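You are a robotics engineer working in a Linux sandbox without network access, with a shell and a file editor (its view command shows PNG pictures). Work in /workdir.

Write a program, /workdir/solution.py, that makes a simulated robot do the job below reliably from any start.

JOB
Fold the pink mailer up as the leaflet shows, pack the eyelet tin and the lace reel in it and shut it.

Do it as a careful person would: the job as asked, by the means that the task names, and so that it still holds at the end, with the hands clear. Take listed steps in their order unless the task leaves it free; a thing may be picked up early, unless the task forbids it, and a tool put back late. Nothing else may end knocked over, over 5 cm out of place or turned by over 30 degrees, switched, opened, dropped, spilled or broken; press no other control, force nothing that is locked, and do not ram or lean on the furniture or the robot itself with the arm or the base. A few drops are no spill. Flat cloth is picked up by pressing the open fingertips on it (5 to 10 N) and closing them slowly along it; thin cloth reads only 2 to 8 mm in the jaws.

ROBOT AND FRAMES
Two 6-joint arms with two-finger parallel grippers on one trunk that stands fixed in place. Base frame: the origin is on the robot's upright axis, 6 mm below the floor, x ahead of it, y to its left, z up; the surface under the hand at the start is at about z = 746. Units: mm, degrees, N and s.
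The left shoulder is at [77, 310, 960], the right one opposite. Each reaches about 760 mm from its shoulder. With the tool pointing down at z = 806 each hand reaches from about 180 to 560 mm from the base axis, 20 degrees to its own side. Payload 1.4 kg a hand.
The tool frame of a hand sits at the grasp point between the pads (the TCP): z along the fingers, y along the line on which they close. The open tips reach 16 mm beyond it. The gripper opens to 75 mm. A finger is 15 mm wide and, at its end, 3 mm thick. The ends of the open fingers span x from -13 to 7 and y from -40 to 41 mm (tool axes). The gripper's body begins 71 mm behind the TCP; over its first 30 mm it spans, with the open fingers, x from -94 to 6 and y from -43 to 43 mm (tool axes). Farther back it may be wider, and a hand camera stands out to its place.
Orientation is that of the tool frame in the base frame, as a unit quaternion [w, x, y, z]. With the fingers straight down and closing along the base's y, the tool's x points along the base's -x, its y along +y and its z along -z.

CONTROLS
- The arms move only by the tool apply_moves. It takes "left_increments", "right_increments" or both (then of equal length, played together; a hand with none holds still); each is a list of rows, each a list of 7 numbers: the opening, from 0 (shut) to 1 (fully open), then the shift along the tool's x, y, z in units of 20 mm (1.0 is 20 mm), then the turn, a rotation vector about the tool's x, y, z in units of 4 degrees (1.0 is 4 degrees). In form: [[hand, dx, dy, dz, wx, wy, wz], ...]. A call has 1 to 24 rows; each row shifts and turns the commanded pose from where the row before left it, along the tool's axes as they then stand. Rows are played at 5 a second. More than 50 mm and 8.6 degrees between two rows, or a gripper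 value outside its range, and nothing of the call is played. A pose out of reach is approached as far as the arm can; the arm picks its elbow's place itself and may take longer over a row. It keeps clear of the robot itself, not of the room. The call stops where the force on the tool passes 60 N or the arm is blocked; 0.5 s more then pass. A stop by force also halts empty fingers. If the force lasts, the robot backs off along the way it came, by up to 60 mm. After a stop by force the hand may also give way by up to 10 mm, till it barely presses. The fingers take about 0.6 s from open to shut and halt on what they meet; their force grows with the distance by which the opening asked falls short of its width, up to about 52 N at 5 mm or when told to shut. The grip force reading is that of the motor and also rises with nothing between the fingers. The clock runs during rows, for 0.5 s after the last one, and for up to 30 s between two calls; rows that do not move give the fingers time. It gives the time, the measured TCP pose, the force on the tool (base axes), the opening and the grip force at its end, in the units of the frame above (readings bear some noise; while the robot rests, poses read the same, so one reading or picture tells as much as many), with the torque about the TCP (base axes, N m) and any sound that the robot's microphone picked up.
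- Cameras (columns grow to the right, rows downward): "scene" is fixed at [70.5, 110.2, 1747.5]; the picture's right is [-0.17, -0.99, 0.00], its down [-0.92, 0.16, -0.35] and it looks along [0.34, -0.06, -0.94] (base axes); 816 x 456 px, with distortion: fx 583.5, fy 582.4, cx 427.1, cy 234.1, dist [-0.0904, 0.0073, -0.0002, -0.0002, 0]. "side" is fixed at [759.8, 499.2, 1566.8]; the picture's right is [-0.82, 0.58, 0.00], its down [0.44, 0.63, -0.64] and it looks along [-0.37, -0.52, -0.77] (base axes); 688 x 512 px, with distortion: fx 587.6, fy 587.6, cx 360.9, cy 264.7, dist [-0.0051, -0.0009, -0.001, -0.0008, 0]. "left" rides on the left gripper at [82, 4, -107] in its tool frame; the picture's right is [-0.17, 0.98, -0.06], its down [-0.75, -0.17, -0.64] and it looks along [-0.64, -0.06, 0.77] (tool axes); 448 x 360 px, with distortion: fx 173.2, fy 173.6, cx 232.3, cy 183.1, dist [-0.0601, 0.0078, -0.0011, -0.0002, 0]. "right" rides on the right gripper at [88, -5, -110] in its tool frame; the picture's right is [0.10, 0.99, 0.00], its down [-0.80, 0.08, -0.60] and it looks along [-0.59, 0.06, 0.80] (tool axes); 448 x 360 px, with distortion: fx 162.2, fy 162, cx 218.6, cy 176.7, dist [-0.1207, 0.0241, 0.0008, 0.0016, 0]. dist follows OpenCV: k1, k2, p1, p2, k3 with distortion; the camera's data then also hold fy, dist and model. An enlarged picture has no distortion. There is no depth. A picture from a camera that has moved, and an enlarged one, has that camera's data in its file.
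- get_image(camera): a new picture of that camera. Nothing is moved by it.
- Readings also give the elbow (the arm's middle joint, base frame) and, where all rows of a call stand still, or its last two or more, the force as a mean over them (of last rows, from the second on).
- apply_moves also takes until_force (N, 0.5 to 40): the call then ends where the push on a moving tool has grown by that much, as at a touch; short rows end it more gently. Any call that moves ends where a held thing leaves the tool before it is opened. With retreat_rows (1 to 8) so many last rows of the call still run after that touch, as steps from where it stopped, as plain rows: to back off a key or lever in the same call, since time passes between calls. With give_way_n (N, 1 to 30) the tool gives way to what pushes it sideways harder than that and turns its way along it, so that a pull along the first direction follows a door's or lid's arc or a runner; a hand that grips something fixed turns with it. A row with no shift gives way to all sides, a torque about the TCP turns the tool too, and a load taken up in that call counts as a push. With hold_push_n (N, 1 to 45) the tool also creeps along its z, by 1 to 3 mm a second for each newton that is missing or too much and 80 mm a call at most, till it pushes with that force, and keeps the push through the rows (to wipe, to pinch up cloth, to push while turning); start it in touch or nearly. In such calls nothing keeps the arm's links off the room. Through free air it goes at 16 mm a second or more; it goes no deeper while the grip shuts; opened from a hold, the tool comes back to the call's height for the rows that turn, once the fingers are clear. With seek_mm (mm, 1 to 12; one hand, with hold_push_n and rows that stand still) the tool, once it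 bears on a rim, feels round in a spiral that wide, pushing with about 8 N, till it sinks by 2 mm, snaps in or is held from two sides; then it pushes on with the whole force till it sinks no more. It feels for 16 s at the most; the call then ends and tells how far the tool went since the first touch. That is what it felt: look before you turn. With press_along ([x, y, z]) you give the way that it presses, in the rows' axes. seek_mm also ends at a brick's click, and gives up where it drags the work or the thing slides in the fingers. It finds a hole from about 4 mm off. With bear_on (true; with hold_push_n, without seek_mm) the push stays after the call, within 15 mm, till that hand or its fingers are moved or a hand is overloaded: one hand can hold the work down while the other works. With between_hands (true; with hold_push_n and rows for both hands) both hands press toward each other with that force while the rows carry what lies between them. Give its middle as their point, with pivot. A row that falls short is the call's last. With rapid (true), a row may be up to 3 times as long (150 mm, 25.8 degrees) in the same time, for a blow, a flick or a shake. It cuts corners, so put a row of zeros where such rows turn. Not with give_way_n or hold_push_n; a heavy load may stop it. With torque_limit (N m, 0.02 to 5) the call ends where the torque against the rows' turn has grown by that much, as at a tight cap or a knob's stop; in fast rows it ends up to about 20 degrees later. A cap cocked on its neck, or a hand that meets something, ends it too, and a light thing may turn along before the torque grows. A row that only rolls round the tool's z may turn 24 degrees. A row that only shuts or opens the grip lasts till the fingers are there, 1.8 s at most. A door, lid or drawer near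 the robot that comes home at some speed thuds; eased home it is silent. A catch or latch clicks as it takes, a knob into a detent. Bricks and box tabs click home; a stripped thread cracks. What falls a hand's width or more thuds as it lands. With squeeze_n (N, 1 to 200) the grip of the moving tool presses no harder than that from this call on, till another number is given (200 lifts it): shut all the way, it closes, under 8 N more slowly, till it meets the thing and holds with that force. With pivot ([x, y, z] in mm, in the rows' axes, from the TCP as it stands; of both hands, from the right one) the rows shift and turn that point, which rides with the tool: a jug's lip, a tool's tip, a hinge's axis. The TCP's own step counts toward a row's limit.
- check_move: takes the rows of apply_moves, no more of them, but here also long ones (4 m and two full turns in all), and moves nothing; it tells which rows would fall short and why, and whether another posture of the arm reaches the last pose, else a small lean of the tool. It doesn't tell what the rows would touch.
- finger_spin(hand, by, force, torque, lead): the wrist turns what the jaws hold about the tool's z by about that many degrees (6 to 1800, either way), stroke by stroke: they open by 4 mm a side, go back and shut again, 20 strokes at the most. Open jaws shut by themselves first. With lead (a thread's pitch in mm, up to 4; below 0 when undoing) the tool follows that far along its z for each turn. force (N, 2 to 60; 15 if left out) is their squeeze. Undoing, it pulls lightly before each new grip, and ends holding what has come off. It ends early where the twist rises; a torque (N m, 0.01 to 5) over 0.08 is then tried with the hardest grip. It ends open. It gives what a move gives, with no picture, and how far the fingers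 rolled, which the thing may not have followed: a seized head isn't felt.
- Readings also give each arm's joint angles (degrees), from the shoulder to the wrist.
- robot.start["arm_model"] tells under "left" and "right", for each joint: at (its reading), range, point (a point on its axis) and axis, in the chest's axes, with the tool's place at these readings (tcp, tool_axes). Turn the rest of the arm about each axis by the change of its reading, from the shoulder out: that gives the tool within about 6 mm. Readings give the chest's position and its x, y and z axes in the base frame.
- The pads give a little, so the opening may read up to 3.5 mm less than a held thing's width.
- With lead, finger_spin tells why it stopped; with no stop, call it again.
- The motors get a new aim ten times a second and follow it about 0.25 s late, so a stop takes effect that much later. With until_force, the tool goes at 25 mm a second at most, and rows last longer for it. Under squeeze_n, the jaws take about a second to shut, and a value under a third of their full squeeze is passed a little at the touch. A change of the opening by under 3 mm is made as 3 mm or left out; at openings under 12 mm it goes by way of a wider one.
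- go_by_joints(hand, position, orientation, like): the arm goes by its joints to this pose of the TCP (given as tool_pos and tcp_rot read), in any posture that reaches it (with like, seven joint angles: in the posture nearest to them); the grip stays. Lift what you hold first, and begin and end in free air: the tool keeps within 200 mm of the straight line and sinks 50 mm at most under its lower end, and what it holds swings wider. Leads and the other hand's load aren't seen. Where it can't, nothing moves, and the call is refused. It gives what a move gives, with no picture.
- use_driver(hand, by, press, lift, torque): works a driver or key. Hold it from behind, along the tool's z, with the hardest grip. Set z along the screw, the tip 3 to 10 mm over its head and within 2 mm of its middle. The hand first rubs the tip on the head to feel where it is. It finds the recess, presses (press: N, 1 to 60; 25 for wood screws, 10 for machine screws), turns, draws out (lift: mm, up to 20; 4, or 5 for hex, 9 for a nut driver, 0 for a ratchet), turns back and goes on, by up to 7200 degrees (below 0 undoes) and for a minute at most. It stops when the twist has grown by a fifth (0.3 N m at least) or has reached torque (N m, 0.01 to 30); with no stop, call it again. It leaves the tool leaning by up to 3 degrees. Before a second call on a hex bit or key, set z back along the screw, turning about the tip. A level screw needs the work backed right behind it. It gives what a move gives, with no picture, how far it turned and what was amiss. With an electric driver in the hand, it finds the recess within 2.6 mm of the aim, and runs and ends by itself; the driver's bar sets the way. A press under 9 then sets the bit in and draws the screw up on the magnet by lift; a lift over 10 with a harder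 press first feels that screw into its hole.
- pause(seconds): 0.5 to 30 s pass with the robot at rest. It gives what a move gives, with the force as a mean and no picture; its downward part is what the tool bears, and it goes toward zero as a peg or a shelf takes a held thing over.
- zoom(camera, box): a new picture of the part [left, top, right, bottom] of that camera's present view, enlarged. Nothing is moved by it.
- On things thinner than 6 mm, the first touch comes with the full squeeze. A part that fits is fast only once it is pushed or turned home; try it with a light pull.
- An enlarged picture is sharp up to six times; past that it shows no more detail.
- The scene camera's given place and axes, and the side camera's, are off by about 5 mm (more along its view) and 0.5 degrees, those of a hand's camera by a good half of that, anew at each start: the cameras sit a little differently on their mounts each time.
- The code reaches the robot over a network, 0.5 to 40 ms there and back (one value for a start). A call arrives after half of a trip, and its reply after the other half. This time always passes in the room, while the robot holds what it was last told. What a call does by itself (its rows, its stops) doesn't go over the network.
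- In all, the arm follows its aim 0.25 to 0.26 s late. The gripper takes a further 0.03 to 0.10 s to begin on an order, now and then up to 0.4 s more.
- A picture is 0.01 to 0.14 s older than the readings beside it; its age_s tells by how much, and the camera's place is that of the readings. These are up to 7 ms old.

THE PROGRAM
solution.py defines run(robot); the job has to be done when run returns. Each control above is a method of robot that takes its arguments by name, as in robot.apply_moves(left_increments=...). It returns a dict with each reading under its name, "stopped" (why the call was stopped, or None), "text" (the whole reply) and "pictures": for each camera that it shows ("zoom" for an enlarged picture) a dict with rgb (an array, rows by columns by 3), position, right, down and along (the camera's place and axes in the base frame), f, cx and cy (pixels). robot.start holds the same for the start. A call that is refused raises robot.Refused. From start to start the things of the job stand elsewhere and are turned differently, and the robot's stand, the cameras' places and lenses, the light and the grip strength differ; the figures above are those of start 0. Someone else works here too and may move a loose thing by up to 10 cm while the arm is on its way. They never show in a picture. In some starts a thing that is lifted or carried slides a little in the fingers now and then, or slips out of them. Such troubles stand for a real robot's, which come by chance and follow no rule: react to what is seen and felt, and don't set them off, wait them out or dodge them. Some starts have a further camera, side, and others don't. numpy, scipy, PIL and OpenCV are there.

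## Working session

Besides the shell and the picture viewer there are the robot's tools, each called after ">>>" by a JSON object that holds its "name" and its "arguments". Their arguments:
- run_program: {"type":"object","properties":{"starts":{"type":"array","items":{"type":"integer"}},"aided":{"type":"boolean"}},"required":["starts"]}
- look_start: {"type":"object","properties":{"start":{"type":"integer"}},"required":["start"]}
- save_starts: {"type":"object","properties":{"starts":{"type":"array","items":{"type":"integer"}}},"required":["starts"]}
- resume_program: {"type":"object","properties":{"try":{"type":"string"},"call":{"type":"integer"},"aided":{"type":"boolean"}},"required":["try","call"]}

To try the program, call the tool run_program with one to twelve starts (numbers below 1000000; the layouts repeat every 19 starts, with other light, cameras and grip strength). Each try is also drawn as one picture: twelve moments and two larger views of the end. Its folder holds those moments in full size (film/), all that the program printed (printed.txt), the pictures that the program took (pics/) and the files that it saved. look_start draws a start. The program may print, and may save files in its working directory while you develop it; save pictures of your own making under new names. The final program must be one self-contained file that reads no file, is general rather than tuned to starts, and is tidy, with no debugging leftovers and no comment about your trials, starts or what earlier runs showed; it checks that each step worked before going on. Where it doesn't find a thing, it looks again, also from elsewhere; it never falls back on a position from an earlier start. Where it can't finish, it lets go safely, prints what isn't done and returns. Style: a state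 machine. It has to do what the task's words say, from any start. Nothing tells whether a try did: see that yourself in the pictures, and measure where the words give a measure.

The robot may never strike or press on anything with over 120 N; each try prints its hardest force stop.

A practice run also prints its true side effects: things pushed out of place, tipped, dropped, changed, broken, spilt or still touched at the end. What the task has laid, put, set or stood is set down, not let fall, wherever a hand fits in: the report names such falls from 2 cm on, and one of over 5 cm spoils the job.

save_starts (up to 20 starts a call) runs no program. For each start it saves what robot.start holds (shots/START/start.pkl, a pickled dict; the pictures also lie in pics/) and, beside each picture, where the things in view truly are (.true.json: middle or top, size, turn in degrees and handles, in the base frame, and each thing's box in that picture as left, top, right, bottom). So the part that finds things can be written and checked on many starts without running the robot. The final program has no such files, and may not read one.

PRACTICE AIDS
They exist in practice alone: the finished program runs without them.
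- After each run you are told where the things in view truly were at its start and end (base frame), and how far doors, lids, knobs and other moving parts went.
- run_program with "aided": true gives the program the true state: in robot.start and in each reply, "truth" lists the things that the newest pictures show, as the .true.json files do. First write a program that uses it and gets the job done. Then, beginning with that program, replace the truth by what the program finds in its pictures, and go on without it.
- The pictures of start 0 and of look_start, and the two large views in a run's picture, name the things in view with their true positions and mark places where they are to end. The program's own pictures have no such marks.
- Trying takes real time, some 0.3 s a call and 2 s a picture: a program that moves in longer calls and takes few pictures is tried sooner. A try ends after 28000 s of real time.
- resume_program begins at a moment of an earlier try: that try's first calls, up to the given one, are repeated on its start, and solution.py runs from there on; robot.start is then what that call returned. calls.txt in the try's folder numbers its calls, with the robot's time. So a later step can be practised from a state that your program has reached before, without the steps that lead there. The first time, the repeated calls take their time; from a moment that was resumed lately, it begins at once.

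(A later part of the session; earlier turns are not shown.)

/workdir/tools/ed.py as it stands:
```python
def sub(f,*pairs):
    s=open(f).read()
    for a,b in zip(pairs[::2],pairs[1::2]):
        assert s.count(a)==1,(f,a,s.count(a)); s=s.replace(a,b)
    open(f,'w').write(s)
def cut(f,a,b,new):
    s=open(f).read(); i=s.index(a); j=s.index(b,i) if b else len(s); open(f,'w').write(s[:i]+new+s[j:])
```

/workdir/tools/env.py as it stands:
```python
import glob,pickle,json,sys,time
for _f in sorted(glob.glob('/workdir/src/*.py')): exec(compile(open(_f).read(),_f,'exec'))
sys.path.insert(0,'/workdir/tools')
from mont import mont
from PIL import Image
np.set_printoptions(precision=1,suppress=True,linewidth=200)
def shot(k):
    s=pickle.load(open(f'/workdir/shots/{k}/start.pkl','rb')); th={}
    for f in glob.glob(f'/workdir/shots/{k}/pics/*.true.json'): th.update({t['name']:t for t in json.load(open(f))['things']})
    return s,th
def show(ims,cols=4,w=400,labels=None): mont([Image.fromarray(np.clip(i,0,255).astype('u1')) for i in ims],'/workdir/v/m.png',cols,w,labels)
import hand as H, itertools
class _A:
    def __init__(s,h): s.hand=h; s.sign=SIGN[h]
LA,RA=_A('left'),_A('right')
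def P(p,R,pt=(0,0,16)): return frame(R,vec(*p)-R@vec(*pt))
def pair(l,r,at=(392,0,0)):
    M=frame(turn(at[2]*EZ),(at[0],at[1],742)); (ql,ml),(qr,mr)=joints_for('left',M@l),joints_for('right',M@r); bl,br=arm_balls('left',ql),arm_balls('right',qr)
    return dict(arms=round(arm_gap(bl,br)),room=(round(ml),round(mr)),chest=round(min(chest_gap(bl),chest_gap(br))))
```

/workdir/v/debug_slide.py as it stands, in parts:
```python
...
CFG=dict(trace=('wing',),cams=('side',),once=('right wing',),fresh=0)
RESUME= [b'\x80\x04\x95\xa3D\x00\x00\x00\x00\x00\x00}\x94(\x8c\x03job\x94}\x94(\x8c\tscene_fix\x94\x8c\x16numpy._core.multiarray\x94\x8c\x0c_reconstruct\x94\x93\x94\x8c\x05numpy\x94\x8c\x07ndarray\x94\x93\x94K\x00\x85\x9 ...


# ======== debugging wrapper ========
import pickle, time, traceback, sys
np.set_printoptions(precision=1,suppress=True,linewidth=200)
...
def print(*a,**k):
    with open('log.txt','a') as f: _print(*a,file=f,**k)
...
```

```bash
cd /workdir && cat src/z_run.py; cat x/slide.py; cat mk.sh
```

```text
# ---------------------------------------------------------------- the state machine

# What a state does, how to tell that it is done, the creases that it moves, how often it is tried,
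# for how many states from this one on the mailer's place is chosen, whether the work can go on without it,
# and what is rehearsed in place of its act.
State = namedtuple('State', 'act done moves tries plans optional stand_in', defaults=((), 4, 1, False, None))


def at_least(**least):
    return lambda job: all(job.angles[name] >= angle for name, angle in least.items())


def either(*tests):
    return lambda job: any(test(job) for test in tests)


def tried(name):
    return lambda job: job.tries[name] > 0


def side_states(hand):
    """The states that fold one side of the mailer, with the hand of that side."""
    def by_hand(act):
        return lambda job: act(job, job.body.arms[hand])

    def folded(panel, angle, or_else):
        return either(at_least(**{f'{hand} {panel}': angle}), or_else), [f'{hand} {panel}']

    def creased(job):
        return job.angles[wall[1]] + job.angles[wall[2]] >= (25 if job.angles[wall[0]] >= 35 else 75)

    def seated(job):
        return hand in job.clicked and job.tries[f'press the {hand} tab home'] > 0

    wall = [f'{hand} {panel}' for panel in ('outer', 'top', 'inner')]
    locked = at_least(**{wall[0]: 82})
    return {
        'back ear': State(by_hand(fold_back_ear), *folded('back ear', 75, at_least(back=20)), 6, 3),
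        'front ear': State(by_hand(fold_front_ear), *folded('front ear', 62, creased)),
        'outer wall': State(by_hand(lift_side_wall), either(creased, locked), wall),
        'inner wall': State(by_hand(lock_side_wall), locked, wall + ['back'], 5),
        'tab': State(by_hand(press_tab_home), seated, ['back'], 1, optional=True),
        'wing': State(by_hand(fold_wing), *folded('wing', 80, at_least(flap=25))),
    }


def packing(name):
    return State(lambda job: pack(job, name), lambda job: name in job.packed, tries=7, stand_in=reach_into_tray)


SHUT = either(at_least(lid=74, flap=72), at_least(lid=85))
LEFT, RIGHT = side_states('left'), side_states('right')
STATES = {
    'find the blank': State(survey, lambda job: job.mailer is not None, plans=0),
    'make out how the mailer lies': State(lambda job: job.body.pause(2), lambda job: job.match > GOOD_MATCH,
                                          ['base', 'front', 'back', 'lid', 'left outer', 'right outer'], 3, 0),
    'fold a first ear': State(fold_first_ear, either(LEFT['back ear'].done, RIGHT['back ear'].done),
                              ['left back ear', 'right back ear'], 8),
    'fold the left back ear': LEFT['back ear'],
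    'fold the right back ear': RIGHT['back ear'],
    'set the base down': State(set_base_down, lambda job: job.angles['base'] < 10, ['base'], 6, 0),
    'raise the back wall': State(raise_back_wall, either(at_least(back=30), at_least(front=65)), ['back'], 6),
    'lift the front wall': State(raise_front_wall, at_least(front=25), ['base', 'front', 'back']),
    'steady the back wall': State(raise_back_wall, either(at_least(back=43), at_least(front=65)), ['back'], 1, optional=True),
    'stand the front wall up': State(fold_front_wall, at_least(front=74), ['front'], plans=10),
    'straighten the front wall': State(lambda job: fold_front_wall(job, 158),
                                       either(at_least(front=81.5), tried('fold the right front ear')),
                                       ['front'], 1, optional=True),
    'fold the right front ear': RIGHT['front ear'],
    'fold the left front ear': LEFT['front ear'],
    'raise the left outer wall': LEFT['outer wall'],
    'lock the left inner wall': LEFT['inner wall'],
    'press the left tab home': LEFT['tab'],
    'raise the right outer wall': RIGHT['outer wall'],
    'lock the right inner wall': RIGHT['inner wall'],
    'press the right tab home': RIGHT['tab']._replace(tries=2),
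    'press the left tab again': LEFT['tab']._replace(tries=2),
    'pack the eyelet tin': packing('eyelet tin'),
    'pack the lace reel': packing('lace reel'),
    'fold the left wing': LEFT['wing'],
    'fold the right wing': RIGHT['wing'],
    'stand the lid up': State(open_lid, either(lambda job: job.angles['lid'] < 34, SHUT), ['lid', 'flap'], 6),
    'crease the tuck flap': State(crease_flap, at_least(flap=33), ['flap']),
    'shut the lid': State(tuck_flap, SHUT, ['lid', 'flap'], 5),
    'press the lid home': State(press_lid_home, at_least(lid=90), ['lid'], 1, optional=True),
    'make the lid stay down': State(press_lid_home, at_least(lid=83), ['lid'], 2),
}


def states_left(job):
    return [name for name, state in STATES.items()
            if not (state.done(job) or state.optional and job.tries[name] >= state.tries)]


def unless_done(state):
    return lambda job: state.done(job) or (state.stand_in or state.act)(job)


def preparations(job, state):
    """The names and acts of what has to come before a state: finding things, moving them aside, shifting the mailer."""
    if job.mailer is not None and not all(job.things.values()):
        yield 'look for the things', seek_things
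    if not state.plans:
        return
    coming = [STATES[name] for name in states_left(job)[:1 if job.failures else state.plans]]
    rehearsal = Rehearsal(job, *(unless_done(later) for later in coming for _ in range(2) if later.plans))
    spot, back = job.mailer, inverse(job.mailer)
    if handles(job) and (margin := rehearsal.margin()) < 4 + 3 * job.failures:
        better, better_margin = best_spot(job, rehearsal.margin)
        spot = better if better_margin > margin + 3 else spot
    card = job.card()
    low = card[card[:, 2] < job.table.height + THING_HEIGHT + 6]
    zone = np.vstack([apply(spot @ back, rehearsal.low_points()), *(apply(pose @ back, low) for pose in way_to(job, spot)[0])])
    for name, thing in job.loose_things().items():
        behind_lid = job.angles['back'] < 60 and abs(thing.place[1] - HOME[1]) < 170
        if behind_lid or np.linalg.norm((zone - thing.place)[:, :2], axis=1).min() < THING_RADIUS[name] + 4:
            yield f'move the {name} aside', lambda job, name=name: set_aside(job, name, np.vstack([zone, low]))
    if spot is not job.mailer:
        yield 'shift the mailer', lambda job: shift_mailer(job, spot)
    if job.angles['back'] < 8 and np.linalg.norm(job.mailer[:3, 3] - job.calibrated_at) > 70:
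        yield 'calibrate anew', lambda job: calibrate(job, job.mailer)


def let_go(job):
    """Sets a held thing down and draws the open hands back and up, last the one that holds the mailer."""
    body, mishaps = job.body, contextlib.suppress(Trouble, job.robot.Refused)
    arms = sorted(body.arms.values(), key=lambda arm: (arm.holds(0.8, 5), -arm.force[2]))
    pressing = [arm for arm in arms if arm.grip > 0 and arm.force[2] < -11]
    if job.held:
        with mishaps:
            body.forget_moves()
            put_back(job)
    for arm in arms:
        for _ in range(3):
            with mishaps:
                body.forget_moves()
                arm.to(point=TIP, grip=arm.grip if arm in pressing else 74 if arm.holds(5, 76) else 30, rows=4)
                with mishaps:
                    arm.by(14 * (arm in pressing) * EZ, pace=5)
                    arm.by(-50 * arm.goal[:3, 2] @ arm.work[:3, :3], pace=10)
                with mishaps:
                    arm.by((0, 25 * arm.sign, 70))
                body.play(squeeze_n=200)
                break


def perform(job, name, act, moves):
    """Carries an act out and looks at what came of it."""
    try:
        act(job)
        job.look(moves)
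    except (Trouble, job.robot.Refused) as trouble:
        print(f'{name}: {trouble}')
        let_go(job)
        if job.mailer is not None:
            with contextlib.suppress(Trouble, job.robot.Refused):
                job.look(moves)


def work(job):
    """The machine's state is always the first one that the cameras don't show as done."""
    tries = job.tries
    while (left := states_left(job)) and tries[name := left[0]] < STATES[name].tries:
        state, job.failures = STATES[name], tries[name]
        for step, act in preparations(job, state):
            if tries[name, tries[name], step] < 4:
                tries[name, tries[name], step] += 1
                perform(job, step, act, ())
                break
        else:
            perform(job, name, state.act, state.moves)
            tries[name] += 1
    if left:
        print('Not done: ' + ', '.join(left))
    else:
        print('The mailer is folded, packed and shut.', *(f'Its {hand} tab gave no click.' for hand in set(HANDS) - job.clicked))


def run(robot):
    work(Job(robot))

_peek=peek
def peek(job,cams=('left','right'),tag=''):
    R=job.robot; R.new={}
    job.scene(apply(job.mailer,vec(20,0,50)+130*np.array([(1,0,0),(-1,0,0),(0,1,0),(0,-1,0)])))
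    m=R.T['pink mailer']; d=inverse(job.mailer)@R.pose(); s=''
    for k in MARKINGS:
        p=inverse(R.pose())@R.pose(k); s+=' %s(%.0f,%.0f,%.0f)%s'%(k[-4],*p[:3,3],'' if k in R.new else '?')
    A=R.angles(True)
    print(' ==',R.n,d[:3,3].round(),'%.0f'%turn_of(d[:3,:3])[2],'tilt',m['tilt'],s,short({k:A[k] for k in ('lid','left wing','right wing') if k in A}))
# usage: mk.sh "<cfg dict>" [mark.pkl] [extra.py]
cd /workdir; python3 - "$1" "$2" > /tmp/res.py <<'PY'
import sys
print('\nCFG=dict(%s)'%sys.argv[1]); print('RESUME=',[open(f if 'pkl' in f else 'runs/%s_start%s/mark_%03d.pkl'%(*f.split(':')[:2],int(f.split(':')[2])),'rb').read() for f in sys.argv[2].split()])
PY
cat src/*.py /tmp/res.py dbg/dbg.py $3 > solution.py; [ "$N" = 0 ] || python3 tools/mock2.py 2>&1 | grep -v '\^\^' | tail -${N:-25}; date
```

```bash
cd /workdir && grep -n "^CFG" v/debug_slide.py | cut -c1-400; cat dbg/dbg.py | head -170
```

```text
2488:CFG=dict(trace=('wing',),cams=('side',),once=('right wing',),fresh=0)


# ======== debugging wrapper ========
import pickle, time, traceback, sys
np.set_printoptions(precision=1,suppress=True,linewidth=200)
_print=print
def print(*a,**k):
    with open('log.txt','a') as f: _print(*a,file=f,**k)
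TRUE={'pink mailer '+k.replace('wing','lid wing').replace('outer','outer wall').replace('inner','inner wall').replace('top','wall top').replace('flap','tuck flap')+(' wall' if k in('front','back') else ''):k for k in PANELS}
def short(a,lim=1.5): return ' '.join(('%s=%.1f' if k in CFG.get('exact',()) else '%s=%.0f')%(''.join(w[0] for w in k.split()) if ' ' in k else k,a[k]) for k in PANELS if k in a and abs(a[k])>lim)
class Count:
    def __init__(s,robot): s.robot=robot; s.start=robot.start; s.n=0; s.Refused=robot.Refused; s.T={}; s.new={}; s.t=0; s.W=None; s.note(robot.start); s.trace=(); s.side=None
    def note(s,r):
        s.t=r.get('t',s.t)
        for t in r.get('truth',[]):
            if 'now' in t or 'now' not in s.T.get(t['name'],{}): s.T[t['name']]=s.new[t['name']]=t
        ex=[l for l in r.get('text','').split('\n') if l and not l.startswith(('stops so far','t:','left_','right_','chest')) and 'joints allow' not in l]
        if ex and s.n and 'pictures' not in r or ex and not r.get('pictures'): print('  TEXT',s.n,[e[:150] for e in ex])
    def __getattr__(s,k):
        f=getattr(s.robot,k)
        def g(**kw): s.n+=1; r=f(**kw); s.note(r); return r
        return g
    def angles(s,new=False): return {k:t['now'] for n,t in (s.new if new else s.T).items() if (k:=TRUE.get(n)) and 'now' in t}
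    def pose(s,name='pink mailer'):
        m=s.T[name]; return (np.eye(4) if s.W is None else s.W)@frame(turn(EZ*(m['yaw']+90*(name=='pink mailer'))),m['centre'])
def side_zoom(job,half=150,p=(20,0,50)):
    R=job.robot; box=apply(job.mailer,vec(*p)+half*np.array([(1,0,0),(-1,0,0),(0,1,0),(0,-1,0),(0,0,1),(0,0,-1)]))
    if R.side is None: job.scene(box)
    else: R.zoom(camera='side',box=R.side.box_round(box))
def peek(job,cams=('left','right'),tag=''):
    R=job.robot
    if cams: R.new={}
    for c in cams:
        if c=='side': side_zoom(job,*CFG.get('zoom',()))
        else: R.get_image(camera=c)
    if 'pink mailer' in R.T:
        d=inverse(job.mailer)@R.pose(); print('     ==',tag,R.n,d[:3,3].round(),'%.0f'%turn_of(d[:3,:3])[2],R.T['pink mailer']['tilt'] or '',short(R.angles(True)))
_play=Body.play
def play(s,**o):
    f=traceback.extract_stack()[-2]; k=CFG.get('fine',{}).get(f.name)
    while k and max(len(a.queue) for a in s.arms.values())>k:
        keep={h:(a.queue[k:],a.goal,a.force) for h,a in s.arms.items()}
        for a in s.arms.values(): a.queue=a.queue[:k]
        _play(s,**o); o={}; print('  fine',*['%s %s w%.0f'%(h[0],a.place().round(),a.width) for h,a in s.arms.items()],end=''); peek(JOB,['side'])
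        for h,a in s.arms.items(): a.queue=keep[h][0]
    mv=[a for a in s.arms.values() if a.queue]; _play(s,**o)
    if s.robot.trace and mv:
        f=traceback.extract_stack()[-2]
        if f.name=='look': return
        fm=lambda v,k='%.0f':','.join(k%x for x in v)
        print(f.name[:8],*['%s %s off %s F %s w%.0f |'%(a.hand[0],fm(a.place()+a.lag()),fm(-a.lag()),fm(a.force@a.work[:3,:3],'%.1f'),a.width) for a in mv],end='')
        peek(JOB,[mv[0].hand if c=='own' else OTHER[mv[0].hand] if c=='other' else c for c in s.robot.trace])
Body.play=play
_vinit=View.__init__
VIEWS=[]
def vinit(s,picture,pose): _vinit(s,picture,pose); s.picture=picture; VIEWS.append(s); del VIEWS[:-3]
View.__init__=vinit
def pack_view(v): return dict(v.picture,rgb=cv2.imencode('.png',v.picture['rgb'])[1],pose=v.pose)
def slim(v): return v and dict(v.picture,rgb=v.picture['rgb'].shape,pose=v.pose)
def fat(d): return d and View(dict(d,rgb=np.zeros(d['rgb'],'u1')),d['pose'])
_see=Job.see_mailer
def see(job,moved,*arms):
    R=job.robot; R.new={}
    if R.T or CFG.get('sides'): side_zoom(job,130)
    VIEWS.clear(); pose,ang,match,above=_see(job,moved,*arms); views=VIEWS[:]; aided='pink mailer' in R.T
    pickle.dump(dict(views=[pack_view(v) for v in views],moved=moved,angles=dict(job.angles),seen=job.seen,mailer=job.mailer,true=R.angles(True) if aided else ang,pose=R.pose() if aided else pose,T=R.T,W=R.W,things={k:t and tuple(t) for k,t in job.things.items()}),open('look_%03d.pkl'%R.n,'wb'))
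    txt='  see %d (%.0f,%.0f,%.0f) %s'%(R.n,*pose[:2,3],turn_of(pose[:3,:3])[2],short({k:a for k,a in ang.items() if k in moved or abs(a-job.angles[k])>6},-1))
    if aided:
        d=inverse(pose)@R.pose(); bad={k:a for k,a in R.angles(True).items() if abs(a-ang[k])>6 and k.split()[-1] not in('top','inner')}
        if bad: txt+=' TRUE '+short(bad,-1)
        if np.hypot(*d[:2,3])>2.6 or abs(d[1,0])>.03 or R.T['pink mailer']['tilt']: txt+=' POSE %s %.0f tilt %s'%(d[:3,3].round(),turn_of(d[:3,:3])[2],R.T['pink mailer']['tilt'])
    print(txt+' MATCH %.2f'%match*int(match<.8 and len(arms)>1)); return pose,ang,match,above
Job.see_mailer=see
_find=find_thing
def tell(R,name,t): print('  thing',R.n,name[-4:],*(['%.2f'%t.match,t.place[:2].round(),'%.0f'%t.yaw,*(['err',e.round()] if name in R.T and np.hypot(*(e:=(t.place-R.pose(name)[:3,3])[:2]))>3 else [])] if t else ['LOST']))
def find_thing(view,table,name,*near):
    t=_find(view,table,name,*near)
    if near and near[1]<100: tell(JOB.robot,name,t)
    return t
_look=Job.look
def look(job,*a):
    _look(job,*a); R=job.robot; old=R.__dict__.get('things',{})
    for name,t in job.things.items():
        if name not in old or bool(t)!=bool(old[name]) or t and np.linalg.norm(t.place-old[name].place)>5: tell(R,name,t)
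    R.things=dict(job.things)
Job.look=look
_choose=choose
def choose(options,cost,margin):
    t=time.process_time(); o,m=_choose(options,cost,margin); f=traceback.extract_stack()[-2].name
    if f=='way_to' or any(g.name=='preparations' for g in traceback.extract_stack()) and f!='best_spot': return o,m
    print('  choose',f,'(%.0f,%.0f,%.0f)'%(*o[:2,3],turn_of(o[:3,:3])[2]) if f=='best_spot' else '%s h%.0f l%.0f w%.0f a%.0f'%o[:5] if isinstance(o,Grasp) else '%s h%.0f l%.0f w%.0f a%.0f'%o[0][:5]+' to %s %.0f'%(o[1][:2],o[3]) if f=='set_aside' else getattr(o,'hand',o),'m=%.0f %.0fs'%(m,time.process_time()-t)); return o,m
def mark(job,name):
    R=job.robot; T=job.table
    d=dict(job={k:v for k,v in job.__dict__.items() if k not in('robot','body','left','right','overview','table','things')},things={k:t and tuple(t) for k,t in job.things.items()},table=T and (T.height,*(cv2.imencode('.png',m.astype('u1'))[1] for m in (T.clutter,T.from_edge<0))),overview=slim(job.overview),side=slim(R.side),arms={h:a.__dict__ for h,a in job.body.arms.items()},R=dict(n=R.n,T=R.T,W=R.W),name=name)
    pickle.dump(d,open('mark_%03d.pkl'%R.n,'wb')); print('MARK',R.n,name,'t=%.0f'%R.t)
def restore(d,R):
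    job=Job.__new__(Job); job.clicked={h for h in HANDS if d['job']['angles'][h+' outer']>80}; job.tries=Counter(); job.failures=0; job.held=None; job.missed_at=np.zeros(3); job.match=1; job.seen=dict(d['job']['angles']); job.__dict__.update(d['job']); job.robot=R; R.__dict__.update(d['R']); job.overview=fat(d['overview']); R.side=fat(d['side'])
    job.things={k:t and Thing(*t) for k,t in d['things'].items()}; T=job.table=Table.__new__(Table); T.height=d['table'][0]; T.clutter,off=(cv2.imdecode(m,0) for m in d['table'][1:]); T.from_clutter,T.from_edge=distance_from(T.clutter),distance_from(off)
    b=job.body=Body.__new__(Body); b.robot=R; b.news=''; b.arms={h:Arm.__new__(Arm) for h in HANDS}
    for h in HANDS: b.arms[h].__dict__.update(d['arms'][h])
    job.left,job.right=b.left,b.right=b.arms.values(); return job
class Stop(BaseException): pass
def hit(name,keys): return any(k in name for k in keys)
_perform=perform
def perform(job,name,*a):
    R=job.robot; mark(job,name)
    if hit(name,CFG.get('stop',())): raise Stop
    R.trace=CFG.get('cams',('own',)) if hit(name,CFG.get('trace',())) else ()
    _perform(job,name,*a)
    if hit(name,CFG.get('once',())): mark(job,'end'); raise Stop
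_let_go=let_go
def let_go(job):
    print('TROUBLE',job.left.width,job.right.width,[(f.name,f.line[:70]) for f in traceback.extract_tb(sys.exc_info()[2])[1:] if f.name not in('to','add','by','play','<lambda>')]); _let_go(job)
_set=Job.set_mailer
def set_mailer(job,pose):
    R=job.robot; first=job.mailer is None; _set(job,pose)
    if first and 'pink mailer' in R.T: R.W=None; R.W=job.mailer@inverse(R.pose()); print('W',R.W[:3,3],pose[:3,3],'%.0f'%turn_of(pose[:3,:3])[2])
Job.set_mailer=set_mailer
def run(robot):
    global JOB
    R=Count(robot)
    if RESUME:
        job=restore(min(map(pickle.loads,RESUME),key=lambda d:sum(abs(d['arms'][h]['read']-reading(robot.start,h)).sum() for h in HANDS)),R)
    else:
        job=Job(R); p=robot.start['pictures'].get('side'); R.side=p and View(p,camera_pose(p))
    if RESUME and CFG.get('fresh',1): job.tries=Counter()
    JOB=job; job.angles.update(CFG.get('angles',{}))
    try: work(job); mark(job,'end'); _print('left:',states_left(job)[:1],short(R.angles()))
    except Stop: pass
_fit=fit_arm
def fit_arm(*a):
    m=_fit(*a); print('fit',a[0].hand,m[1],m[0][0][0]); return m
```

```bash
cd /workdir && grep -n "^def \|^class " src/h_fold.py src/i_room.py src/g_job.py src/d_arm.py; sed -n '/^def sweep_flat/,/^def [a-z_]*(/p;/^def pinch/,/^def [a-z_]*(/p;/^def leave_pinch/,/^def [a-z_]*(/p;/^def along/,/^def [a-z_]*(/p' src/h_fold.py src/d_arm.py
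```

```text
src/h_fold.py:10:def press_down(arm, x, y, grip, rotation=None):
src/h_fold.py:18:def let_up(arm):
src/h_fold.py:24:def brace(holder, arm):
src/h_fold.py:30:def pinch(body, arm, place, squeeze=18):
src/h_fold.py:40:class Hinge:
src/h_fold.py:62:def lift_edge(job, arm, hinge, rotation, top, push):
src/h_fold.py:93:def push_over(job, arm, hinge, rotation, rest, leans, push, end=174):
src/h_fold.py:122:def fold_back_ear(job, arm, hold=(20, 40), heading=0, back=0):
src/h_fold.py:136:def on_back_ear(arm, angle):
src/h_fold.py:140:def take_back_ear(job, arm, back):
src/h_fold.py:149:def swing_back_wall(job, arm, back, end):
src/h_fold.py:159:def leave_pinch(arm, grip=24):
src/h_fold.py:167:def bend_back_wall(job, arm):
src/h_fold.py:179:def raise_back_wall(job):
src/h_fold.py:186:def tip_on_lid(job, arm):
src/h_fold.py:196:def raise_front_wall(job):
src/h_fold.py:227:def hold_base(job, arm):
src/h_fold.py:234:def set_base_down(job):
src/h_fold.py:243:def fold_front_wall(job, end=150):
src/h_fold.py:272:def hold_front_wall(job, arm, angle=86):
src/h_fold.py:288:def lead(job, arm, moves, axes, force):
src/h_fold.py:306:def sweep_flat(job, arm, crease, way, side, radius, rotation, gap=0):
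src/h_fold.py:339:def fold_front_ear(job, arm):
src/h_fold.py:349:def inner_wall(arm, outer, top, inner):
src/h_fold.py:353:def follow(job, arm, holder):
src/h_fold.py:358:def lift_side_wall(job, arm):
src/h_fold.py:397:def stand_outer_wall(job, arm, spot, back):
src/h_fold.py:413:def play_against(job, arm):
src/h_fold.py:422:def roll_side_wall(job, arm):
src/h_fold.py:444:def close_side_wall(job, arm):
src/h_fold.py:457:def heard_click(job, arm):
src/h_fold.py:463:def draw_tab_in(job, arm):
src/h_fold.py:474:def push_tab_in(job, arm):
src/h_fold.py:487:def turn_held(arm, point, angles):
src/h_fold.py:493:def hold_back_wall(job, holder, angle):
src/h_fold.py:505:def lock_side_wall(job, arm):
src/h_fold.py:530:def press_on_side_wall(job, arm, force):
src/h_fold.py:554:def press_tab_home(job, arm):
src/i_room.py:13:class DryArm(Arm):
src/i_room.py:39:class Rehearsal(Job):
src/i_room.py:114:def choose(options, cost, margin):
src/i_room.py:126:def raised_card(job):
src/i_room.py:131:def way_to(job, spot):
src/i_room.py:147:def best_spot(job, step_margin):
src/i_room.py:159:def pull_blank(job, spot):
src/i_room.py:179:def fold_first_ear(job):
src/i_room.py:206:def slide_mailer(job, spot, hand, lean):
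src/i_room.py:223:def handles(job):
src/i_room.py:231:def shift_mailer(job, spot):
src/i_room.py:246:def shoulder_bearing(hand, place):
src/i_room.py:250:def grasps(job, name, leans):
src/i_room.py:265:def awkwardness(grasp, place):
src/i_room.py:270:def over(arm, place, heading, lean, height, **how):
src/i_room.py:277:def carry_low(job, name, grasp, place, heading):
src/i_room.py:287:def fetch_margin(job, name, grasp, place, heading, floor):
src/i_room.py:298:def pick_up(job, name, grasp):
src/i_room.py:328:def carry_out(job, name, grasp):
src/i_room.py:335:def put_down(job, name, grasp, place, heading):
src/i_room.py:345:def put_back(job):
src/i_room.py:356:def side_places(job, name, hand, zone):
src/i_room.py:372:def make_way(job, place):
src/i_room.py:392:def set_aside(job, name, zone):
src/i_room.py:411:def pack_grasp(job, name, tray):
src/i_room.py:419:def beside(tray, hand):
src/i_room.py:423:def put_in_tray(job, name, grasp, y):
src/i_room.py:440:def reach_into_tray(job):
src/i_room.py:448:def pack(job, name):
src/g_job.py:13:class Job:
src/g_job.py:122:def sight_blank(job, rough):
src/g_job.py:131:def calibrate(job, rough):
src/g_job.py:148:def survey(job):
src/g_job.py:164:def seek_things(job):
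src/d_arm.py:14:class Trouble(Exception):
src/d_arm.py:18:def reading(reply, hand):
src/d_arm.py:23:def blend(first, last, share, point=TIP):
src/d_arm.py:29:def rows_between(first, last, millimetres, degrees):
src/d_arm.py:34:def joint_torques(places, axes, point, force):
src/d_arm.py:38:def weight_torques(hand, q):
src/d_arm.py:45:def error_causes(hand, q, lag=np.zeros(6)):
src/d_arm.py:51:class Arm:
src/d_arm.py:150:class Body:
src/d_arm.py:221:def sin(degrees):
src/d_arm.py:225:def cos(degrees):
src/d_arm.py:229:def across(arm, back=0, out=0):
src/d_arm.py:234:def along(arm, out=0, back=0):
def pinch(body, arm, place, squeeze=18):
    """Shuts the fingers on one layer of card."""
    arm.to(place, grip=0, rows=7)
    body.play(squeeze_n=squeeze)
    if not arm.holds(0.8, 4):
        body.pause(1)
    if not arm.holds(0.8, 5):
        raise Trouble(f'the {arm.hand} fingers missed the card')


class Hinge:
    """A flat panel that turns about a crease: a point of the crease, the way the panel runs and its length."""

    def __init__(self, point, way, length):
        self.point, self.way, self.length = vec(*point, 0), vec(*way, 0), length
        self.axis = np.cross(self.way, EZ)

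    def turned(self, angle, out, up=0):
        return turn(angle * self.axis) @ (out * self.way + up * EZ)

    def place(self, angle, out, up=0):
        return self.point + self.turned(angle, out, up)

    def angle_of(self, place):
        return np.degrees(np.arctan2(place[2] + 1, (place - self.point) @ self.way))

    def pad(self, rotation, height=0):
        """The point on the shut fingers that faces the panel's edge, at a height over their tips."""
        x, y, _ = -self.way @ rotation
        return 6.5 if max(x, -rotation[2, 0]) > 0.1 else 0.7, np.sign(y) * (3 + 0.135 * height), 16 - height


def lift_edge(job, arm, hinge, rotation, top, push):
def leave_pinch(arm, grip=24):
    """Queues opening the fingers, drawing them up along the card and going out to the hand's own side."""
    jaws = arm.goal[:3, 1] @ arm.work[:3, :3]
    arm.to(grip=grip, rows=3)
    arm.by(55 * unit(EZ - jaws[2] * jaws))
    arm.by((0, 30 * arm.sign, 15))


def bend_back_wall(job, arm):
def sweep_flat(job, arm, crease, way, side, radius, rotation, gap=0):
    """Sweeps a flap of an upright panel round with one finger, and pinches it flat on the panel till it has set."""
    body, holder, grip = job.body, job.other(arm), min(74, radius + 24)
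    finger = (0, np.sign(rotation[:, 1] @ side) * (grip / 2 + 1.5), 16)

    def ahead(angle):
        return cos(angle) * side - sin(angle) * way

    def behind(angle):
        clear = 1.5 + 3 * abs(cos(angle)) + 9 * abs(sin(angle))
        return crease + radius * ahead(angle - 90) - clear * ahead(angle)

    arm.to(behind(-22) + 75 * EZ, rotation, finger, grip, pace=40)
    arm.to(behind(-22), pace=15)
    body.play(squeeze_n=200)
    arm.to(behind(0), pace=6)
    angles = range(0, 161, 8)
    lead(job, arm, [dict(place=behind(angle)) for angle in angles],
         [np.column_stack([ahead(angle - 100), ahead(angle - 10)]) for angle in angles], vec(0, 2))
    flat = crease - (radius + 4) * way
    for width in range(int(grip) - 10, 14, -10):
        arm.to(flat + (min((behind(160) - crease) @ side, width - 3) - width / 2) * side, point=TIP, grip=width,
               force=-side)
    arm.to(flat + max(gap / 2 - 2, 1.5) * side, grip=gap, rows=6)
    brace(holder, arm)
    body.play(squeeze_n=22)
    body.pause(SETTING_TIME)
    arm.to(flat + 12 * way + 4 * side, grip=18 + gap / 2, rows=3)
    arm.to(crease - 12 * way + 6 * side, grip=30 + gap / 2, rows=2)
    arm.to(crease + 30 * way + 6 * side, pace=12)
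    arm.by(75 * EZ)


def fold_front_ear(job, arm):
def along(arm, out=0, back=0):
    """The jaws close along x, the camera is on the outside; the hand leans out to its own side and back."""
    return turn(-back * EY) @ turn(-arm.sign * out * EX) @ turn(-arm.sign * 90 * EZ) @ DOWN
```

```bash
cd /workdir && python3 - <<'E'
import re,pickle
s=open('v/debug_slide.py').read()
l=[x for x in s.split('\n') if x.startswith('RESUME=')][0]
exec(l)
for r in RESUME:
    d=pickle.loads(r); print(d['name'],d['R']['n'],d['job'].get('packed'))
E
cat tools/slides.py | head -50; cp v/debug_slide.py solution.py
```

```text
fold the left wing 350 {'eyelet tin': 27.55, 'lace reel': np.float64(-24.95)}
import re,os,sys,pickle,glob,numpy as np,collections
from collections import Counter
exec(open('/workdir/tools/env.py').read())
S=collections.defaultdict(list)
for d in sys.argv[1:]:
    if not os.path.exists(d+'/log.txt'): continue
    marks=re.findall(r'MARK (\d+) (.*) t=',open(d+'/log.txt').read()); last=None
    for n,name in marks:
        M=pickle.load(open(f'{d}/mark_{int(n):03d}.pkl','rb'))
        if len(M['job']['packed'])<2 or 'pink mailer' not in M['R']['T']: continue
        T=M['R']['T']; m=T['pink mailer']; a=np.radians(m['yaw']+90); P=[]
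        for k in ('eyelet tin','lace reel'):
            v=np.array(T[k]['centre'])-m['centre']; P.append((v[0]*np.cos(a)+v[1]*np.sin(a),-v[0]*np.sin(a)+v[1]*np.cos(a)))
        P=np.array(P)
        if last: 
            D=P-last[1]; S[last[0]].append(abs(D).max())
            if abs(D).max()>4.5: print(d[5:],last[0],D.round().tolist(),'->',P.round().tolist())
        last=name,P
for k,v in S.items(): print(k,len(v),'median %.1f p90 %.1f max %.1f'%(np.median(v),np.percentile(v,90),max(v)))
```

>>> {"name": "resume_program", "arguments": {"try": "127_start202", "call": 350, "aided": true}}

```text
refused: try: one of 159_start322, 159_start327, 159_start323, 159_start328, 159_start332, 159_start324, 159_start333, 159_start330, 159_start325, 159_start331, 159_start326, 159_start329
```

```bash
cd /workdir && cp v/solution_159.py solution.py; ls runs | awk -F_ '{print $1}' | sort | uniq -c | tail -12; python3 tools/slides.py runs/127_* runs/141_* runs/147_* runs/149_* runs/151_* runs/158_* 2>&1 | tail -50
```

```text
     12 146
      7 149
     12 150
      2 151
      1 152
      1 153
      1 154
      1 155
      1 156
      1 157
     12 158
     12 159
127_start193 fold the left wing [[-5.0, -1.0], [-2.0, -1.0]] -> [[1.0, 30.0], [2.0, -28.0]]
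127_start199 fold the right wing [[-5.0, 1.0], [-0.0, 2.0]] -> [[-5.0, -28.0], [-1.0, 31.0]]
127_start199 shift the mailer [[1.0, -2.0], [5.0, -1.0]] -> [[-4.0, -30.0], [4.0, 30.0]]
127_start200 shift the mailer [[0.0, 10.0], [-0.0, 7.0]] -> [[4.0, 34.0], [6.0, -21.0]]
127_start200 shift the mailer [[3.0, 0.0], [4.0, -5.0]] -> [[7.0, 34.0], [10.0, -26.0]]
127_start201 shift the mailer [[0.0, -5.0], [10.0, -8.0]] -> [[1.0, -32.0], [13.0, 22.0]]
127_start202 fold the left wing [[-11.0, -2.0], [-6.0, -2.0]] -> [[-8.0, 32.0], [-4.0, -27.0]]
127_start202 fold the right wing [[18.0, -4.0], [-8.0, 1.0]] -> [[10.0, 28.0], [-12.0, -26.0]]
127_start203 shift the mailer [[1.0, -4.0], [5.0, -4.0]] -> [[3.0, -36.0], [5.0, 23.0]]
141_start252 fold the right wing [[-5.0, 1.0], [-7.0, 1.0]] -> [[-3.0, 30.0], [-4.0, -25.0]]
141_start254 shift the mailer [[5.0, 0.0], [4.0, 0.0]] -> [[9.0, 30.0], [6.0, -27.0]]
141_start255 fold the left wing [[-5.0, -1.0], [-2.0, -1.0]] -> [[-1.0, 26.0], [-3.0, -31.0]]
141_start259 fold the left wing [[-5.0, -1.0], [-3.0, 0.0]] -> [[-2.0, 31.0], [2.0, -27.0]]
141_start259 fold the right wing [[-5.0, 2.0], [-3.0, 1.0]] -> [[-8.0, 33.0], [-2.0, -26.0]]
149_start274 fold the left wing [[-6.0, 1.0], [-6.0, 0.0]] -> [[-2.0, 28.0], [-2.0, -27.0]]
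149_start274 fold the right wing [[-4.0, 0.0], [-6.0, 2.0]] -> [[-6.0, 29.0], [-8.0, -25.0]]
149_start290 fold the right wing [[-5.0, -1.0], [-6.0, -1.0]] -> [[-7.0, 26.0], [-6.0, -29.0]]
151_start302 fold the left wing [[-8.0, -2.0], [-6.0, -2.0]] -> [[-5.0, 32.0], [-2.0, -29.0]]
158_start314 fold the left wing [[-0.0, 1.0], [6.0, 1.0]] -> [[2.0, 29.0], [7.0, -28.0]]
158_start315 fold the right wing [[-5.0, 0.0], [-3.0, 1.0]] -> [[-0.0, -33.0], [4.0, 27.0]]
fold the left wing 43 median 1.4 p90 5.0 max 10.6
fold the right wing 43 median 1.5 p90 5.3 max 18.5
crease the tuck flap 43 median 1.0 p90 1.1 max 1.6
shift the mailer 42 median 1.8 p90 4.8 max 10.1
shut the lid 41 median 1.0 p90 1.5 max 3.1
press the lid home 25 median 0.0 p90 1.0 max 1.1
make the lid stay down 4 median 1.0 p90 1.0 max 1.0
```

```bash
cd /workdir && sed -n 430,460p runs/159_start324/calls.txt | cut -c1-220; ls runs/159_start324; sed -n '/^def lead/,/^def sweep_flat/p' src/h_fold.py; sed -n '/^def slide_mailer/,/^def shoulder_bearing/p;/^def pack_grasp/,$p' src/i_room.py
```

```text
430 930.8 s apply_moves
431 932.3 s apply_moves
432 937.2 s apply_moves
433 942.0 s apply_moves
434 945.3 s apply_moves
435 951.9 s pause
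436 955.6 s apply_moves
437 959.9 s apply_moves
438 959.9 s zoom
439 959.9 s get_image
440 959.9 s get_image
441 967.2 s apply_moves
442 971.1 s apply_moves
443 972.0 s apply_moves
444 974.6 s apply_moves
445 979.3 s apply_moves
446 979.3 s zoom
447 979.4 s get_image
448 979.4 s get_image
449 986.2 s apply_moves
450 987.1 s apply_moves
451 988.0 s apply_moves
452 989.4 s apply_moves
453 990.9 s apply_moves
454 995.6 s apply_moves
455 997.9 s apply_moves
456 999.0 s apply_moves
457 1000.1 s apply_moves
458 1001.3 s apply_moves
459 1002.2 s apply_moves
460 1003.6 s apply_moves
calls.txt
film
film.png
pics
printed.txt
solution.py
def lead(job, arm, moves, axes, force):
    """Pushes held card along a path. The aim stays just ahead of the finger, and the force follows its lag."""
    holder, last, aim, reached = job.other(arm), len(moves) - 1, 0, 0
    places, landed_off = np.array([move['place'] for move in moves]), holder.lag() * (holder.grip > 0)
    for _ in range(last):
        for aim in range(aim + 1, min(reached + 3, last) + 1) or [aim]:
            arm.to(**moves[aim], force=axes[aim] @ force)
        brace(holder, arm)
        job.body.play()
        lag = arm.lag() - (holder.lag() - landed_off) * (1, 1, 0)
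        reached = np.linalg.norm(places - (places[aim] - lag), axis=1).argmin()
        force = force + 0.07 * lag @ axes[aim]
        if aim == last and reached >= last - 1 or np.linalg.norm(force) > 11:
            break
    if reached < 0.72 * last:
        raise Trouble(f'the card does not give way to the {arm.hand} finger')


def sweep_flat(job, arm, crease, way, side, radius, rotation, gap=0):
def slide_mailer(job, spot, hand, lean):
    """Slides the mailer over the table by its front wall or, with the hand leaning back, by a back ear."""
    arm = job.body.arms[hand]
    if lean is None:
        hold_front_wall(job, arm)
    else:
        take_back_ear(job, arm, lean)
    arm.by(4 * EZ, rows=2)
    held = inverse(job.mailer) @ arm.goal
    for pose in way_to(job, spot)[0]:
        job.set_mailer(pose)
        arm.to(apply(held, arm.point), held[:3, :3], pace=8, swing=2)
    arm.by(-3 * EZ, rows=2)
    job.body.play()
    leave_pinch(arm)


def handles(job):
    """The ways to take hold of the mailer."""
    if job.angles['front'] > 70:
        open_above = job.angles['lid'] + job.angles['flap'] / 5 < 25
        return [(hand, None) for hand in HANDS if open_above and not 20 < job.angles[hand + ' outer'] < 80]
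    return [(hand, lean) for hand in HANDS for lean in (0, 15, 30) if job.angles[hand + ' back ear'] > 70]


def shift_mailer(job, spot):
    def margin(handle, floor):
        return Rehearsal(job, lambda dry: slide_mailer(dry, spot, *handle)).arm_margin(AMPLE, floor)

    handle, _ = choose(handles(job), lambda handle: (handle[1] or 0) / 15, margin)
    slide_mailer(job, spot, *handle)


# ---------------------------------------------------------------- moving and packing the things

GRASP = vec(0, 0, 10)
PACK_LEAN = 35
Grasp = namedtuple('Grasp', 'hand heading lean width askew lengthwise')


def shoulder_bearing(hand, place):
def pack_grasp(job, name, tray):
    """The best grasp from which a thing can go straight into a tray at this pose, and its margin."""
    place = job.place_of(name)
    return choose([grasp for grasp in grasps(job, name, [PACK_LEAN]) if not grasp.lengthwise],
                  lambda grasp: awkwardness(grasp, place),
                  lambda grasp, floor: fetch_margin(job, name, grasp, *beside(tray, grasp.hand), floor))


def beside(tray, hand):
    return apply(tray, (-5, 185 * SIGN[hand], -CARD / 2)), turn_of(tray[:3, :3])[2]


def put_in_tray(job, name, grasp, y):
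    """Lowers the held thing into the tray. The hand leans toward the middle to stay clear of the wall."""
    arm = job.body.arms[grasp.hand]
    arm.work = job.mailer
    arm.to((-5, 140 * arm.sign, 92), across(arm, PACK_LEAN), GRASP)
    arm.to((0, y, 90), across(arm, PACK_LEAN, -8 * np.sign(y) * arm.sign))
    arm.to((4, y, 45), pace=15)
    carry_out(job, name, grasp)
    arm.to(vec(4, y, 19) + arm.lag() / 2, pace=7)
    carry_out(job, name, grasp)
    job.held = None
    arm.to(grip=arm.width + 7, rows=4)
    arm.by(25 * EZ, pace=8)
    arm.to((-5, y, 95))
    arm.to((-5, 200 * arm.sign, 105), across(arm, PACK_LEAN))


def reach_into_tray(job):
    for arm in (job.left, job.right):
        put_in_tray(job, None, Grasp(arm.hand, 0, PACK_LEAN, 45, 0, False), 30 * arm.sign)
        over(arm, *beside(job.mailer, arm.hand), PACK_LEAN, 30)
        job.stand_back(arm)
        job.body.play()


def pack(job, name):
    """Puts a thing in the free half of the tray, or first where it can be taken for that."""
    grasp, margin = pack_grasp(job, name, job.mailer)
    if grasp is None or (margin < -3 or job.failures and grasp.askew > 10) and name not in job.moved_aside:
        set_aside(job, name, job.card())
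        return
    arm = job.body.arms[grasp.hand]
    pick_up(job, name, grasp)
    carry_low(job, name, grasp, *beside(job.mailer, grasp.hand))
    carry_out(job, name, grasp)
    edge = PACKED_EDGE * (-np.sign(sum(job.packed.values())) or arm.sign)
    put_in_tray(job, name, grasp, edge / 2)
    job.packed[name] = edge
```

```bash
cd /workdir && python3 - <<'E'
exec(open('tools/ed.py').read())
sub('dbg/dbg.py',"k=CFG.get('fine',{}).get(f.name)","k=s.robot.trace and CFG.get('fine',{}).get(f.name)")
E
cat >> x/slide.py <<'E'
_hit=hit
def hit(name,keys): return _hit(name,keys) and (len(JOB.packed)==2 or 'shift' not in name)
E
N=6 bash mk.sh "trace=('wing','shift'),cams=('side',),stop=('crease the tuck',),fresh=0,fine=dict(fold_wing=4,sweep_flat=5,slide_mailer=6,look=5)" "" x/slide.py; cp solution.py v/debug_slide.py
```

```text
fold the right wing
  warn fold_wing:2166 take_lid:2157 pinch:1141 {'l lid': 2, 'l flap': -1}
  warn fold_wing:2169 sweep_flat:1431 lead:1404 {'r right wing': -1}
  warn fold_wing:2169 sweep_flat:1439 {'r flap': 1, 'r lid': 1}
crease the tuck flap
mock time 738
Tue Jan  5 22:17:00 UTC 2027
```

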